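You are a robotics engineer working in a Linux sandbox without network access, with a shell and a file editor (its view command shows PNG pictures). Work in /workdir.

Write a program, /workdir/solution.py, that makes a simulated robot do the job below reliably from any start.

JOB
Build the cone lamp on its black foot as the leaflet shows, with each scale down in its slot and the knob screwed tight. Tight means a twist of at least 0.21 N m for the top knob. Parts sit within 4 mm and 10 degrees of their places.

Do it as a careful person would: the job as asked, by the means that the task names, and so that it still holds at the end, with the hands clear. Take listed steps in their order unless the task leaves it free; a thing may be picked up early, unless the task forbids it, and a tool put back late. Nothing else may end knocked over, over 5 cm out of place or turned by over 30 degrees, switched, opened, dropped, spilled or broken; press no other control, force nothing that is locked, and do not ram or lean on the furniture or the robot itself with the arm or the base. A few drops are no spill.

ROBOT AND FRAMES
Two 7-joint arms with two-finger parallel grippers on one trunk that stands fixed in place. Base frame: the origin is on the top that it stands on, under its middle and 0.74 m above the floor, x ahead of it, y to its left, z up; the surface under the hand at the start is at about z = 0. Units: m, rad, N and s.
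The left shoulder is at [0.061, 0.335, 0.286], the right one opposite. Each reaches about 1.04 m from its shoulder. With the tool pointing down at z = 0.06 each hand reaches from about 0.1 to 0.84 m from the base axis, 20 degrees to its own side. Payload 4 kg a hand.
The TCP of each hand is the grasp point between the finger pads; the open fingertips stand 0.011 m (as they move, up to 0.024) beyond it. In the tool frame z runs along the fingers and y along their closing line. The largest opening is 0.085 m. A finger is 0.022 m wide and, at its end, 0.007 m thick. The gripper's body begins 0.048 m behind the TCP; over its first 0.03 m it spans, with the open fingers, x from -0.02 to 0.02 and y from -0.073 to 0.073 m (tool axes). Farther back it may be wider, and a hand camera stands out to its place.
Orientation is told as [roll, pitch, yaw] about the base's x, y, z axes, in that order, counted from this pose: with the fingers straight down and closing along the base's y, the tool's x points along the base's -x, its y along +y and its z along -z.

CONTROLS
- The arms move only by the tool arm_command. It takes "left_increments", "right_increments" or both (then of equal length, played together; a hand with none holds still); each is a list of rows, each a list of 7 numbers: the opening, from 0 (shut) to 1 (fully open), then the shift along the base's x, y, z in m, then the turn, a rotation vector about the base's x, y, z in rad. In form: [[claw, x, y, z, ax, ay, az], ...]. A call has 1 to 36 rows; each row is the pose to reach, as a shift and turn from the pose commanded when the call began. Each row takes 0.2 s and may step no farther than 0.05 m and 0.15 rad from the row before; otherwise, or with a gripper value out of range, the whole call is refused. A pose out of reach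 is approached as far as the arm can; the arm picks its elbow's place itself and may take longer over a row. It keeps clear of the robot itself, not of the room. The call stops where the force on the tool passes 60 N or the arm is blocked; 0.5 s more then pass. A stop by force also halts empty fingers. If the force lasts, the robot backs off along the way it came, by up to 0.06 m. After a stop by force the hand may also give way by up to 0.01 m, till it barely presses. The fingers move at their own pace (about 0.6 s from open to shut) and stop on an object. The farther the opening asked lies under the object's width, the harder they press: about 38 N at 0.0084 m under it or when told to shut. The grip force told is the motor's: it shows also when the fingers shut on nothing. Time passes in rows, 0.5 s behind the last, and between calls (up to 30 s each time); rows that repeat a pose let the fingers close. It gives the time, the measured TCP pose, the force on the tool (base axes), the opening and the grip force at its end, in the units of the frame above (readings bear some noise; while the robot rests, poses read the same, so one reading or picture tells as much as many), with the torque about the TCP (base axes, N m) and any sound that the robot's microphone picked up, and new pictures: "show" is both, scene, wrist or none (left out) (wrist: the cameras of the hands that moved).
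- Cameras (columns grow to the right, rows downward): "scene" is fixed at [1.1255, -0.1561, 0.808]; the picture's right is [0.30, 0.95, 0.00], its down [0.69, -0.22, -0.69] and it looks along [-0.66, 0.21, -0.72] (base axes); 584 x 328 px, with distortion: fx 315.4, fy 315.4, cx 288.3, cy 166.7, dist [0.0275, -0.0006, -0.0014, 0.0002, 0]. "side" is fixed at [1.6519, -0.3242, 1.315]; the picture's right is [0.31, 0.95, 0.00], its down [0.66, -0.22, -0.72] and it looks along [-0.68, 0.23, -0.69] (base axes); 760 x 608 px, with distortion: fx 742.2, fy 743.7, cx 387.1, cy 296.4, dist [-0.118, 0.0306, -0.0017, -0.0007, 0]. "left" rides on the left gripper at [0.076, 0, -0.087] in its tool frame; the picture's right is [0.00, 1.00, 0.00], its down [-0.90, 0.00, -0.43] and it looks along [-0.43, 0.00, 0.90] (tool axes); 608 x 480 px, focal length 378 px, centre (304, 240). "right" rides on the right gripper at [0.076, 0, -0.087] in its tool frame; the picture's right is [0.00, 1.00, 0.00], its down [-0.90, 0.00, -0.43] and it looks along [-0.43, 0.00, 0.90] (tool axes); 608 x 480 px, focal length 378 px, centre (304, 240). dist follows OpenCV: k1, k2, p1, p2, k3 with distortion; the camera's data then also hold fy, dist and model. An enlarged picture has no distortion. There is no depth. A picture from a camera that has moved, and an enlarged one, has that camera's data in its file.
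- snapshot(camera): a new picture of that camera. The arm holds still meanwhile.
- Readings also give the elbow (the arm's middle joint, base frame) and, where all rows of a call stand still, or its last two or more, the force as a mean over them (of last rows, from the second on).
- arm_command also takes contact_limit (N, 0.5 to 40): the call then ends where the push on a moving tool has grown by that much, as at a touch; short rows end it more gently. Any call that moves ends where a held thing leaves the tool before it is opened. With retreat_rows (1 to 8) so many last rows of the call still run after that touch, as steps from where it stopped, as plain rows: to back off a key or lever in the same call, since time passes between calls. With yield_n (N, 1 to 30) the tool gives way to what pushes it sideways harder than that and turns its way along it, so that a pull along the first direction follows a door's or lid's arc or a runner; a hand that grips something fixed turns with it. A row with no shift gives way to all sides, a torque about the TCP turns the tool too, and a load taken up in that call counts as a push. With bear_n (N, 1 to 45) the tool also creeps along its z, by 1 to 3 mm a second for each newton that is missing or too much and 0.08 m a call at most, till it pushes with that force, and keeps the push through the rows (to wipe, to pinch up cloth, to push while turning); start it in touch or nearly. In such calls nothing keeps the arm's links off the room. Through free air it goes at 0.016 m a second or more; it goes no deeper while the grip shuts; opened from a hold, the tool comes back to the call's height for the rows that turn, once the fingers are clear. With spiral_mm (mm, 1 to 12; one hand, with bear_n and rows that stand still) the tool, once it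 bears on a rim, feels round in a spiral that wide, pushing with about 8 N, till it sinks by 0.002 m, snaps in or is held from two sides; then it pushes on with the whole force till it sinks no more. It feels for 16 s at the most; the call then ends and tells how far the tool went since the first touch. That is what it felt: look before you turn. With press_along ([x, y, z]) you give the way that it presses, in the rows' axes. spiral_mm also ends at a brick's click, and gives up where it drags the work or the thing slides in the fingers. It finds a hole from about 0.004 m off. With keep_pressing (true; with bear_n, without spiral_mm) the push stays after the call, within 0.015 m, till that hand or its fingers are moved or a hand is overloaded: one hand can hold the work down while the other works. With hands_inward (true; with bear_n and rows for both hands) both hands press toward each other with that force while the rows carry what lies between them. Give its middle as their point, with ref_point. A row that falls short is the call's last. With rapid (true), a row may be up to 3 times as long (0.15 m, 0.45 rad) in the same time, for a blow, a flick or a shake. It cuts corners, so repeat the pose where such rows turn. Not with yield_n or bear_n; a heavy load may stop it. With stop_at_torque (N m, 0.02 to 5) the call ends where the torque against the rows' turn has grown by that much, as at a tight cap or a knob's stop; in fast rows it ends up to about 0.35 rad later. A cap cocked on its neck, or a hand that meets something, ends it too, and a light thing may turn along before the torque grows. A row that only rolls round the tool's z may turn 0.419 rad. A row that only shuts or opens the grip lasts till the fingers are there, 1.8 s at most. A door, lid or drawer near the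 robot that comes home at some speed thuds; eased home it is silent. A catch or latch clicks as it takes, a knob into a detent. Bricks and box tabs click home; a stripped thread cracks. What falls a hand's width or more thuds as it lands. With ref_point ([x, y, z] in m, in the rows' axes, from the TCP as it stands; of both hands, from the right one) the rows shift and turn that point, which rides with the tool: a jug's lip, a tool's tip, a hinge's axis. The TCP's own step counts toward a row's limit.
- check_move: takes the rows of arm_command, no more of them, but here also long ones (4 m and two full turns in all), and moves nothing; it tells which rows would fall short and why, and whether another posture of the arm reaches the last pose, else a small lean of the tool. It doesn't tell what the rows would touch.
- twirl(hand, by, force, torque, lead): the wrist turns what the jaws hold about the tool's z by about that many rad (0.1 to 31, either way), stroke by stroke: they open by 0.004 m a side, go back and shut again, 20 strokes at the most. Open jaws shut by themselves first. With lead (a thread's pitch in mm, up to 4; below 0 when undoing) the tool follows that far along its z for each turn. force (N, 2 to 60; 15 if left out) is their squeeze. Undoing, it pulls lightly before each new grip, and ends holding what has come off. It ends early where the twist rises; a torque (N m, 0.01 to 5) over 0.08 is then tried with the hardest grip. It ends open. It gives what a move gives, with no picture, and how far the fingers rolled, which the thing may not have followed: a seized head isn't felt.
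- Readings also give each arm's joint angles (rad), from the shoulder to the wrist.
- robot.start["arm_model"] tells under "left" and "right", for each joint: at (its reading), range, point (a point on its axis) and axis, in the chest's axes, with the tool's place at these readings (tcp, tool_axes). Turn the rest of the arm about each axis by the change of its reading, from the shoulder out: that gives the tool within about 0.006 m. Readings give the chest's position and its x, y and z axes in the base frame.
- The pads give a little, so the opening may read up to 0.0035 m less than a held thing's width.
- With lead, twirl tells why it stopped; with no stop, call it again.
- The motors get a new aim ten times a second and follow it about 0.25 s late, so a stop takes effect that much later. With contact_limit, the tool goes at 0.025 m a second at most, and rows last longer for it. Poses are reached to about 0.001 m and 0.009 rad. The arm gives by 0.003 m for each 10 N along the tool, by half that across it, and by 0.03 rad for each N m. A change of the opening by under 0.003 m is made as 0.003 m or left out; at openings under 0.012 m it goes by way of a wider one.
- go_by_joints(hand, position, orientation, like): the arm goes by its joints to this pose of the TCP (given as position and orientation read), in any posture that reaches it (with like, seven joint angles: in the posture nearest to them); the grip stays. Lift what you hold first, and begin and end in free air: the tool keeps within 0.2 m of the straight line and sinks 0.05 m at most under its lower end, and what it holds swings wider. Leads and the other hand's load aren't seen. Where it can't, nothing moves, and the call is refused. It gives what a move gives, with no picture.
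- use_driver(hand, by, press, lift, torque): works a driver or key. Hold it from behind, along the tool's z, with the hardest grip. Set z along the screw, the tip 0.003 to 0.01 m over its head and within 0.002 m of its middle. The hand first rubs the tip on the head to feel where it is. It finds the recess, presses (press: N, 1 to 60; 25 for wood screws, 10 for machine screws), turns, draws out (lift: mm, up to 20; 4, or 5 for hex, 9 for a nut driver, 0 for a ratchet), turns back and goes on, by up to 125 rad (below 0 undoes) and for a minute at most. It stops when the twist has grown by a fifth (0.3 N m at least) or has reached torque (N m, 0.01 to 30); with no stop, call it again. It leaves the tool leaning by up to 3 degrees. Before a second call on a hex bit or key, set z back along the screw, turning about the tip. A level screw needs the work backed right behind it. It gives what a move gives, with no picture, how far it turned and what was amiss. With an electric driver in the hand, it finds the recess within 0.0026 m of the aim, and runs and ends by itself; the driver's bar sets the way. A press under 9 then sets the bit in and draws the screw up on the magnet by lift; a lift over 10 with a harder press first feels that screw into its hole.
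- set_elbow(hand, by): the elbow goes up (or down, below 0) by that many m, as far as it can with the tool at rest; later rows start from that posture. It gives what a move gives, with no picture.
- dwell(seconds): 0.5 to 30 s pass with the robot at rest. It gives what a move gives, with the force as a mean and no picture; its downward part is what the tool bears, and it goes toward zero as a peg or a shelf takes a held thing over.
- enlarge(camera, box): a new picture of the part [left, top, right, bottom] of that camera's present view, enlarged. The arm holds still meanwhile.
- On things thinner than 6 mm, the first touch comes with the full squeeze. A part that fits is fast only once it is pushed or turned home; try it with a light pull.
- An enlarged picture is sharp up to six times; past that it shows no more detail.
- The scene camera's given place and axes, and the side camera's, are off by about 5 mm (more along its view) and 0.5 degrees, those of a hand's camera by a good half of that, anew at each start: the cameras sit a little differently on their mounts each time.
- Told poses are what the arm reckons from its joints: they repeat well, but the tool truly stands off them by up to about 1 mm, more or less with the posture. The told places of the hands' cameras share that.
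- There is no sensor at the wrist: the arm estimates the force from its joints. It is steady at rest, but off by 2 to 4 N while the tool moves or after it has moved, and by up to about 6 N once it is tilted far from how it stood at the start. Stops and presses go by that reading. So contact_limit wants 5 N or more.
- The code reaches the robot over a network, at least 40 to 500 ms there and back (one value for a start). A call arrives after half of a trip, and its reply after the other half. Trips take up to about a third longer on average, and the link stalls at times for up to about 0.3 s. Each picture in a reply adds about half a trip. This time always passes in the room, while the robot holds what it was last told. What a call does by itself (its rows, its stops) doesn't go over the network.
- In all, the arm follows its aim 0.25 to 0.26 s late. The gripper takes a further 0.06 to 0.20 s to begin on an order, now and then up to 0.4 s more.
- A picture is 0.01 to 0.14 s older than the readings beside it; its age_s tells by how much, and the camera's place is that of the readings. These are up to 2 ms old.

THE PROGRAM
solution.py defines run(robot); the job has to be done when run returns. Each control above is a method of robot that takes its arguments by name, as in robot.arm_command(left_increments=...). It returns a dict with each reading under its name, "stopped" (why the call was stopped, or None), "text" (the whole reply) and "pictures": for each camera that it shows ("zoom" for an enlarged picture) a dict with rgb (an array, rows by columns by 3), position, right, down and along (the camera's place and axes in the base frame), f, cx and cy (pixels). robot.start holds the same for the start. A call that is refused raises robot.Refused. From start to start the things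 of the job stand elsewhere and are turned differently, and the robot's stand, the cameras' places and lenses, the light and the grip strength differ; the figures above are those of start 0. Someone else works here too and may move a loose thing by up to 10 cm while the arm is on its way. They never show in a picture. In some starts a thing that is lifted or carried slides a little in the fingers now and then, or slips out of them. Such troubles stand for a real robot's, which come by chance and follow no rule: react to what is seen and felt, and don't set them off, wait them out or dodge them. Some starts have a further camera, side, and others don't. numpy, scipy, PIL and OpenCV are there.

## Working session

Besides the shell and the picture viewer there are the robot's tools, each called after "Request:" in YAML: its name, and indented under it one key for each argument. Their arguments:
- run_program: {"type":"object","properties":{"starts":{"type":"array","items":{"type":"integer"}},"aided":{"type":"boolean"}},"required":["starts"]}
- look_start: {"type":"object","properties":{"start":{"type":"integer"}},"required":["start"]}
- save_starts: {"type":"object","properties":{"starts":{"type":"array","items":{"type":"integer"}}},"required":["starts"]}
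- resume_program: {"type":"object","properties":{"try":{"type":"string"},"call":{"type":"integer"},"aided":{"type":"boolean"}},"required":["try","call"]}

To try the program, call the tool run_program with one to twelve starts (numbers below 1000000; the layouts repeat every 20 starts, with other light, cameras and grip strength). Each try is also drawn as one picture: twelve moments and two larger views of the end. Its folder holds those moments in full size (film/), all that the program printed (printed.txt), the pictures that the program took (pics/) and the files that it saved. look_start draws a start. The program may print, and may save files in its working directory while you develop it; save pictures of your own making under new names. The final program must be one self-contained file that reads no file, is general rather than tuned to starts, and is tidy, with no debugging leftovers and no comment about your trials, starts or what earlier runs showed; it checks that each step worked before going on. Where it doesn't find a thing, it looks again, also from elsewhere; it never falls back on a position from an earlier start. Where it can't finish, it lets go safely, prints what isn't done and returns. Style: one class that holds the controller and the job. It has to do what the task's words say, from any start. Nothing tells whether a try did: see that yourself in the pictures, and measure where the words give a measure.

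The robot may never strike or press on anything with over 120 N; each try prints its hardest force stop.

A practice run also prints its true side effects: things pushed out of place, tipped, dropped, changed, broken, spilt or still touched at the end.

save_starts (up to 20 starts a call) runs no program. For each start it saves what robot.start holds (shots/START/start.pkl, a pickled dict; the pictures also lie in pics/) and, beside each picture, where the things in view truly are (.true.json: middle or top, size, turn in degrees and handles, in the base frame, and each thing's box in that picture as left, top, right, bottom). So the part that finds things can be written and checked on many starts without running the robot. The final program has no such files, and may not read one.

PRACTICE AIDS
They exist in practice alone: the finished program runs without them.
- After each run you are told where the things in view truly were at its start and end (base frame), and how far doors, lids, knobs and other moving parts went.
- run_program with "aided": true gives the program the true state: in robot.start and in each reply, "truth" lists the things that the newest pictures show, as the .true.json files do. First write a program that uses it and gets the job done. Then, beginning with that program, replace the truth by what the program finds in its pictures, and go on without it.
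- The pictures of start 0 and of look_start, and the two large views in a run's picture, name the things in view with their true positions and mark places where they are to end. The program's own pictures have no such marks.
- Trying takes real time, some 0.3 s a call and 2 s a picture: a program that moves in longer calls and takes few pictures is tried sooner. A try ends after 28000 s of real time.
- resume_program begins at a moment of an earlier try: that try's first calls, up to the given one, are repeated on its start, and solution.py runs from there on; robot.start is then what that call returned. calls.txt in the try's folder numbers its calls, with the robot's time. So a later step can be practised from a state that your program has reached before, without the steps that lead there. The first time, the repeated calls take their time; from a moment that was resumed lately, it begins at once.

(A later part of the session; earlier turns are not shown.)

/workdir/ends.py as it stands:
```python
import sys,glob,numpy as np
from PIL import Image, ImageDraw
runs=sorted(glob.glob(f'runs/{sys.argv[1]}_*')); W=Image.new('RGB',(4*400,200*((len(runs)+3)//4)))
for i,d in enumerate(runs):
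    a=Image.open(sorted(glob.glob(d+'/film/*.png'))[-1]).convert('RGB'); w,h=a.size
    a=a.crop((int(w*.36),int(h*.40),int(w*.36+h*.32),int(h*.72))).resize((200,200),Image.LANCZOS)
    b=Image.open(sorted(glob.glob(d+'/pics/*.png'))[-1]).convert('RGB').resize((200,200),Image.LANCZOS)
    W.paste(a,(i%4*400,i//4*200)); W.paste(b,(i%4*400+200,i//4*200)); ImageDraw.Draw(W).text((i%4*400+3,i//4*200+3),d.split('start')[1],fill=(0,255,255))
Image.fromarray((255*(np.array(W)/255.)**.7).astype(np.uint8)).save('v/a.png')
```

```bash
cd /workdir && cmp solution.py final_056.py && echo same && wc -l solution.py src/*.py && python ends.py 056
```

```text
same
  1754 solution.py
   176 src/a_geom.py
   200 src/b_models.py
   282 src/c_vision.py
    73 src/d_arm.py
  1018 src/e_job.py
     5 src/z_run.py
  3508 total
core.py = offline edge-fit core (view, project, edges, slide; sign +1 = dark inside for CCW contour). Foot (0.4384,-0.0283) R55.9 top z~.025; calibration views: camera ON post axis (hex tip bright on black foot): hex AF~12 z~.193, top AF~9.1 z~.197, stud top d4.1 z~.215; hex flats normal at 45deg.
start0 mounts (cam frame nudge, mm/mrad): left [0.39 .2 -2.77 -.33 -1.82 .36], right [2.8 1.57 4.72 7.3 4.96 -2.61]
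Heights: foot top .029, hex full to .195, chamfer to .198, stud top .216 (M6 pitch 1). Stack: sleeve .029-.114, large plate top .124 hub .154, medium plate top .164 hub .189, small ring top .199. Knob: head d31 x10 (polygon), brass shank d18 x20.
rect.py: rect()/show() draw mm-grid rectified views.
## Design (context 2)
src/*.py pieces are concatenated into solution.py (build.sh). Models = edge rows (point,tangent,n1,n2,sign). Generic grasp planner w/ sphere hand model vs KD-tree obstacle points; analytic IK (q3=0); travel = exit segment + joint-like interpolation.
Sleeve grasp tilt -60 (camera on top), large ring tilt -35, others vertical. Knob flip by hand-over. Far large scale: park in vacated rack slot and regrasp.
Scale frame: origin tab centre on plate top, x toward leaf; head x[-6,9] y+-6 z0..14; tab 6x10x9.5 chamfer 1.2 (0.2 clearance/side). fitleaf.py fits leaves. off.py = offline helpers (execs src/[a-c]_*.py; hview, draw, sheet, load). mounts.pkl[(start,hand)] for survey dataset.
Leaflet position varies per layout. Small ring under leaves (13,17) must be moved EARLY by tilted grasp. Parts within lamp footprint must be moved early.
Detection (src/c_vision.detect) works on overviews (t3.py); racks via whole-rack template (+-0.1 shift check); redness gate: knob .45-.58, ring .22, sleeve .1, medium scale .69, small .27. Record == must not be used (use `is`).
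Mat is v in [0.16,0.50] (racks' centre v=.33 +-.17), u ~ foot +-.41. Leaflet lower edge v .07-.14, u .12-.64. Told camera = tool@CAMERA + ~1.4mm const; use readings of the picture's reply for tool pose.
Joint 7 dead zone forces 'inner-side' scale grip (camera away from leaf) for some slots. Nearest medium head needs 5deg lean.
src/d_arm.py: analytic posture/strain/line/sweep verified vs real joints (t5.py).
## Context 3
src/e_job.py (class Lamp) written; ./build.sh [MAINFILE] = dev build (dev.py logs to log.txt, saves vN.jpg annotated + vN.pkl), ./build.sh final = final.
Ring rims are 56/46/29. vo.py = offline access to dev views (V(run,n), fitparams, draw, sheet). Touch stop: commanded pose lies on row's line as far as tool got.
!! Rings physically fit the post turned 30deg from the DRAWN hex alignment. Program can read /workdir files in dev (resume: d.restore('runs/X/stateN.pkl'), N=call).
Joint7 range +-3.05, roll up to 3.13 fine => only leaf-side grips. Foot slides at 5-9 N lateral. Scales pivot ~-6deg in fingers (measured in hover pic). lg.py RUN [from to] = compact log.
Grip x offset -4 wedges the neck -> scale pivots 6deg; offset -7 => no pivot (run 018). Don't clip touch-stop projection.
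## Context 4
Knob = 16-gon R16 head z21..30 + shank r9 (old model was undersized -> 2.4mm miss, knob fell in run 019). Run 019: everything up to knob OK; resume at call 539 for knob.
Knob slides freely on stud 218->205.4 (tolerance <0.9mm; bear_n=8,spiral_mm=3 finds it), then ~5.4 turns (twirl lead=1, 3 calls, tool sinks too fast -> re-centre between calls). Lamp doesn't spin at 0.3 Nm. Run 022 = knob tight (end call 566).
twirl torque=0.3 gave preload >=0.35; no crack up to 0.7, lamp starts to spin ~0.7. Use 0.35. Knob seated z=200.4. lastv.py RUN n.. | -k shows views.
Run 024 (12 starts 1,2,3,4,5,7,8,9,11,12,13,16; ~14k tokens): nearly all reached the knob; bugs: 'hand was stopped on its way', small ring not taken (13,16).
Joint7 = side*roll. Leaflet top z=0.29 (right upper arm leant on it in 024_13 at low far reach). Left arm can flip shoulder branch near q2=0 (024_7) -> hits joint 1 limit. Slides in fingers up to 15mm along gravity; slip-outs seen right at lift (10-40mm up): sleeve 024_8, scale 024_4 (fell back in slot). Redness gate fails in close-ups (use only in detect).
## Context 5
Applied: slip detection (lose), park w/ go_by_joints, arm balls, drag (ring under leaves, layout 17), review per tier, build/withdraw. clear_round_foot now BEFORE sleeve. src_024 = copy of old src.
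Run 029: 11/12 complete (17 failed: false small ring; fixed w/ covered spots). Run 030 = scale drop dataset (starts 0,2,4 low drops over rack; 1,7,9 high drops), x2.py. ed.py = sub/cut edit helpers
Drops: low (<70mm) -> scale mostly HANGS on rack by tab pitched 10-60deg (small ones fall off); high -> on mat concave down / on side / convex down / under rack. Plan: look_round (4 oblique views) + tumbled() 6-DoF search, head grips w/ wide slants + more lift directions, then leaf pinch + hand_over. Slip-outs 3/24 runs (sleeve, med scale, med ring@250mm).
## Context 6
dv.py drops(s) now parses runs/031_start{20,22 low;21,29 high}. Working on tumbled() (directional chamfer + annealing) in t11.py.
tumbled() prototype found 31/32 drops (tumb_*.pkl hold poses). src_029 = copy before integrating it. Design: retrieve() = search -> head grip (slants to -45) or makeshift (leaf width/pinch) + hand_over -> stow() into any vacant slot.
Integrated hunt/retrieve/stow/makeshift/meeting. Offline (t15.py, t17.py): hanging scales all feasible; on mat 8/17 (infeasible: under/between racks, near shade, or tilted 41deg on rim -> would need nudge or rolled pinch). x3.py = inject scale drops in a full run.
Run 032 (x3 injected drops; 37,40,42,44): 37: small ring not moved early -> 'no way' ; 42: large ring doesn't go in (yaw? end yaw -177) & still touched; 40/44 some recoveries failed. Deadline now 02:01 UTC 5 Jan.
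```

View /workdir/v/a.png

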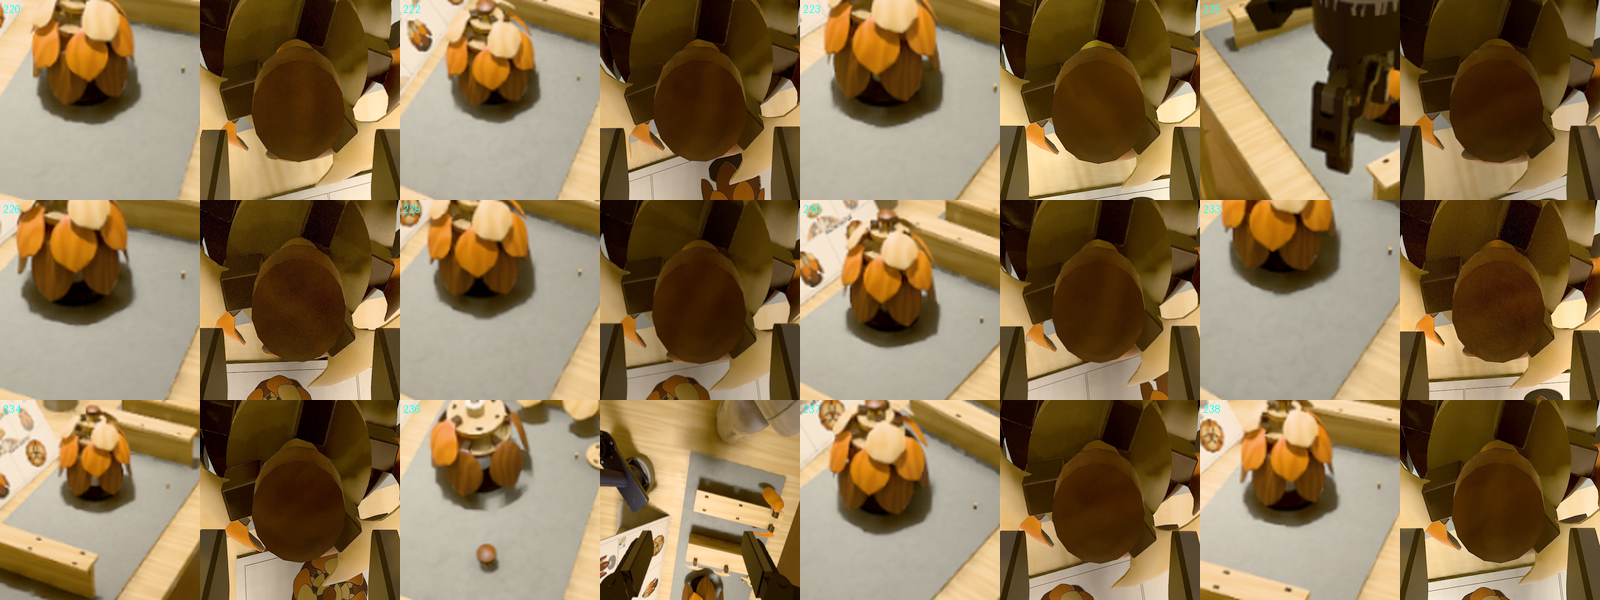

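```bash
cd /workdir
ls runs/056_start236 | head; cat runs/056_start236/printed.txt | tail -20; cat ends.py
```

```text
calls.txt
film
film.png
pics
printed.txt
solution.py
Trying again: the medium scale slipped out of the fingers.
Trying again: there is no way to take the fallen medium scale.
Trying again: there is no way to take the fallen medium scale.
Trying again: there is no way to take the fallen medium scale.
Trying again: there is no way to take the fallen medium scale.
Trying again: there is no way to take the fallen medium scale.
Trying again: there is no way to take the fallen medium scale.
Trying again: there is no way to take the fallen medium scale.
Stopping: there is no way to take the fallen medium scale. Not done: the medium scales, the small ring, the small scales, the knob, tightening the knob.
import sys,glob,numpy as np
from PIL import Image, ImageDraw
runs=sorted(glob.glob(f'runs/{sys.argv[1]}_*')); W=Image.new('RGB',(4*400,200*((len(runs)+3)//4)))
for i,d in enumerate(runs):
    a=Image.open(sorted(glob.glob(d+'/film/*.png'))[-1]).convert('RGB'); w,h=a.size
    a=a.crop((int(w*.36),int(h*.40),int(w*.36+h*.32),int(h*.72))).resize((200,200),Image.LANCZOS)
    b=Image.open(sorted(glob.glob(d+'/pics/*.png'))[-1]).convert('RGB').resize((200,200),Image.LANCZOS)
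    W.paste(a,(i%4*400,i//4*200)); W.paste(b,(i%4*400+200,i//4*200)); ImageDraw.Draw(W).text((i%4*400+3,i//4*200+3),d.split('start')[1],fill=(0,255,255))
Image.fromarray((255*(np.array(W)/255.)**.7).astype(np.uint8)).save('v/a.png')
```

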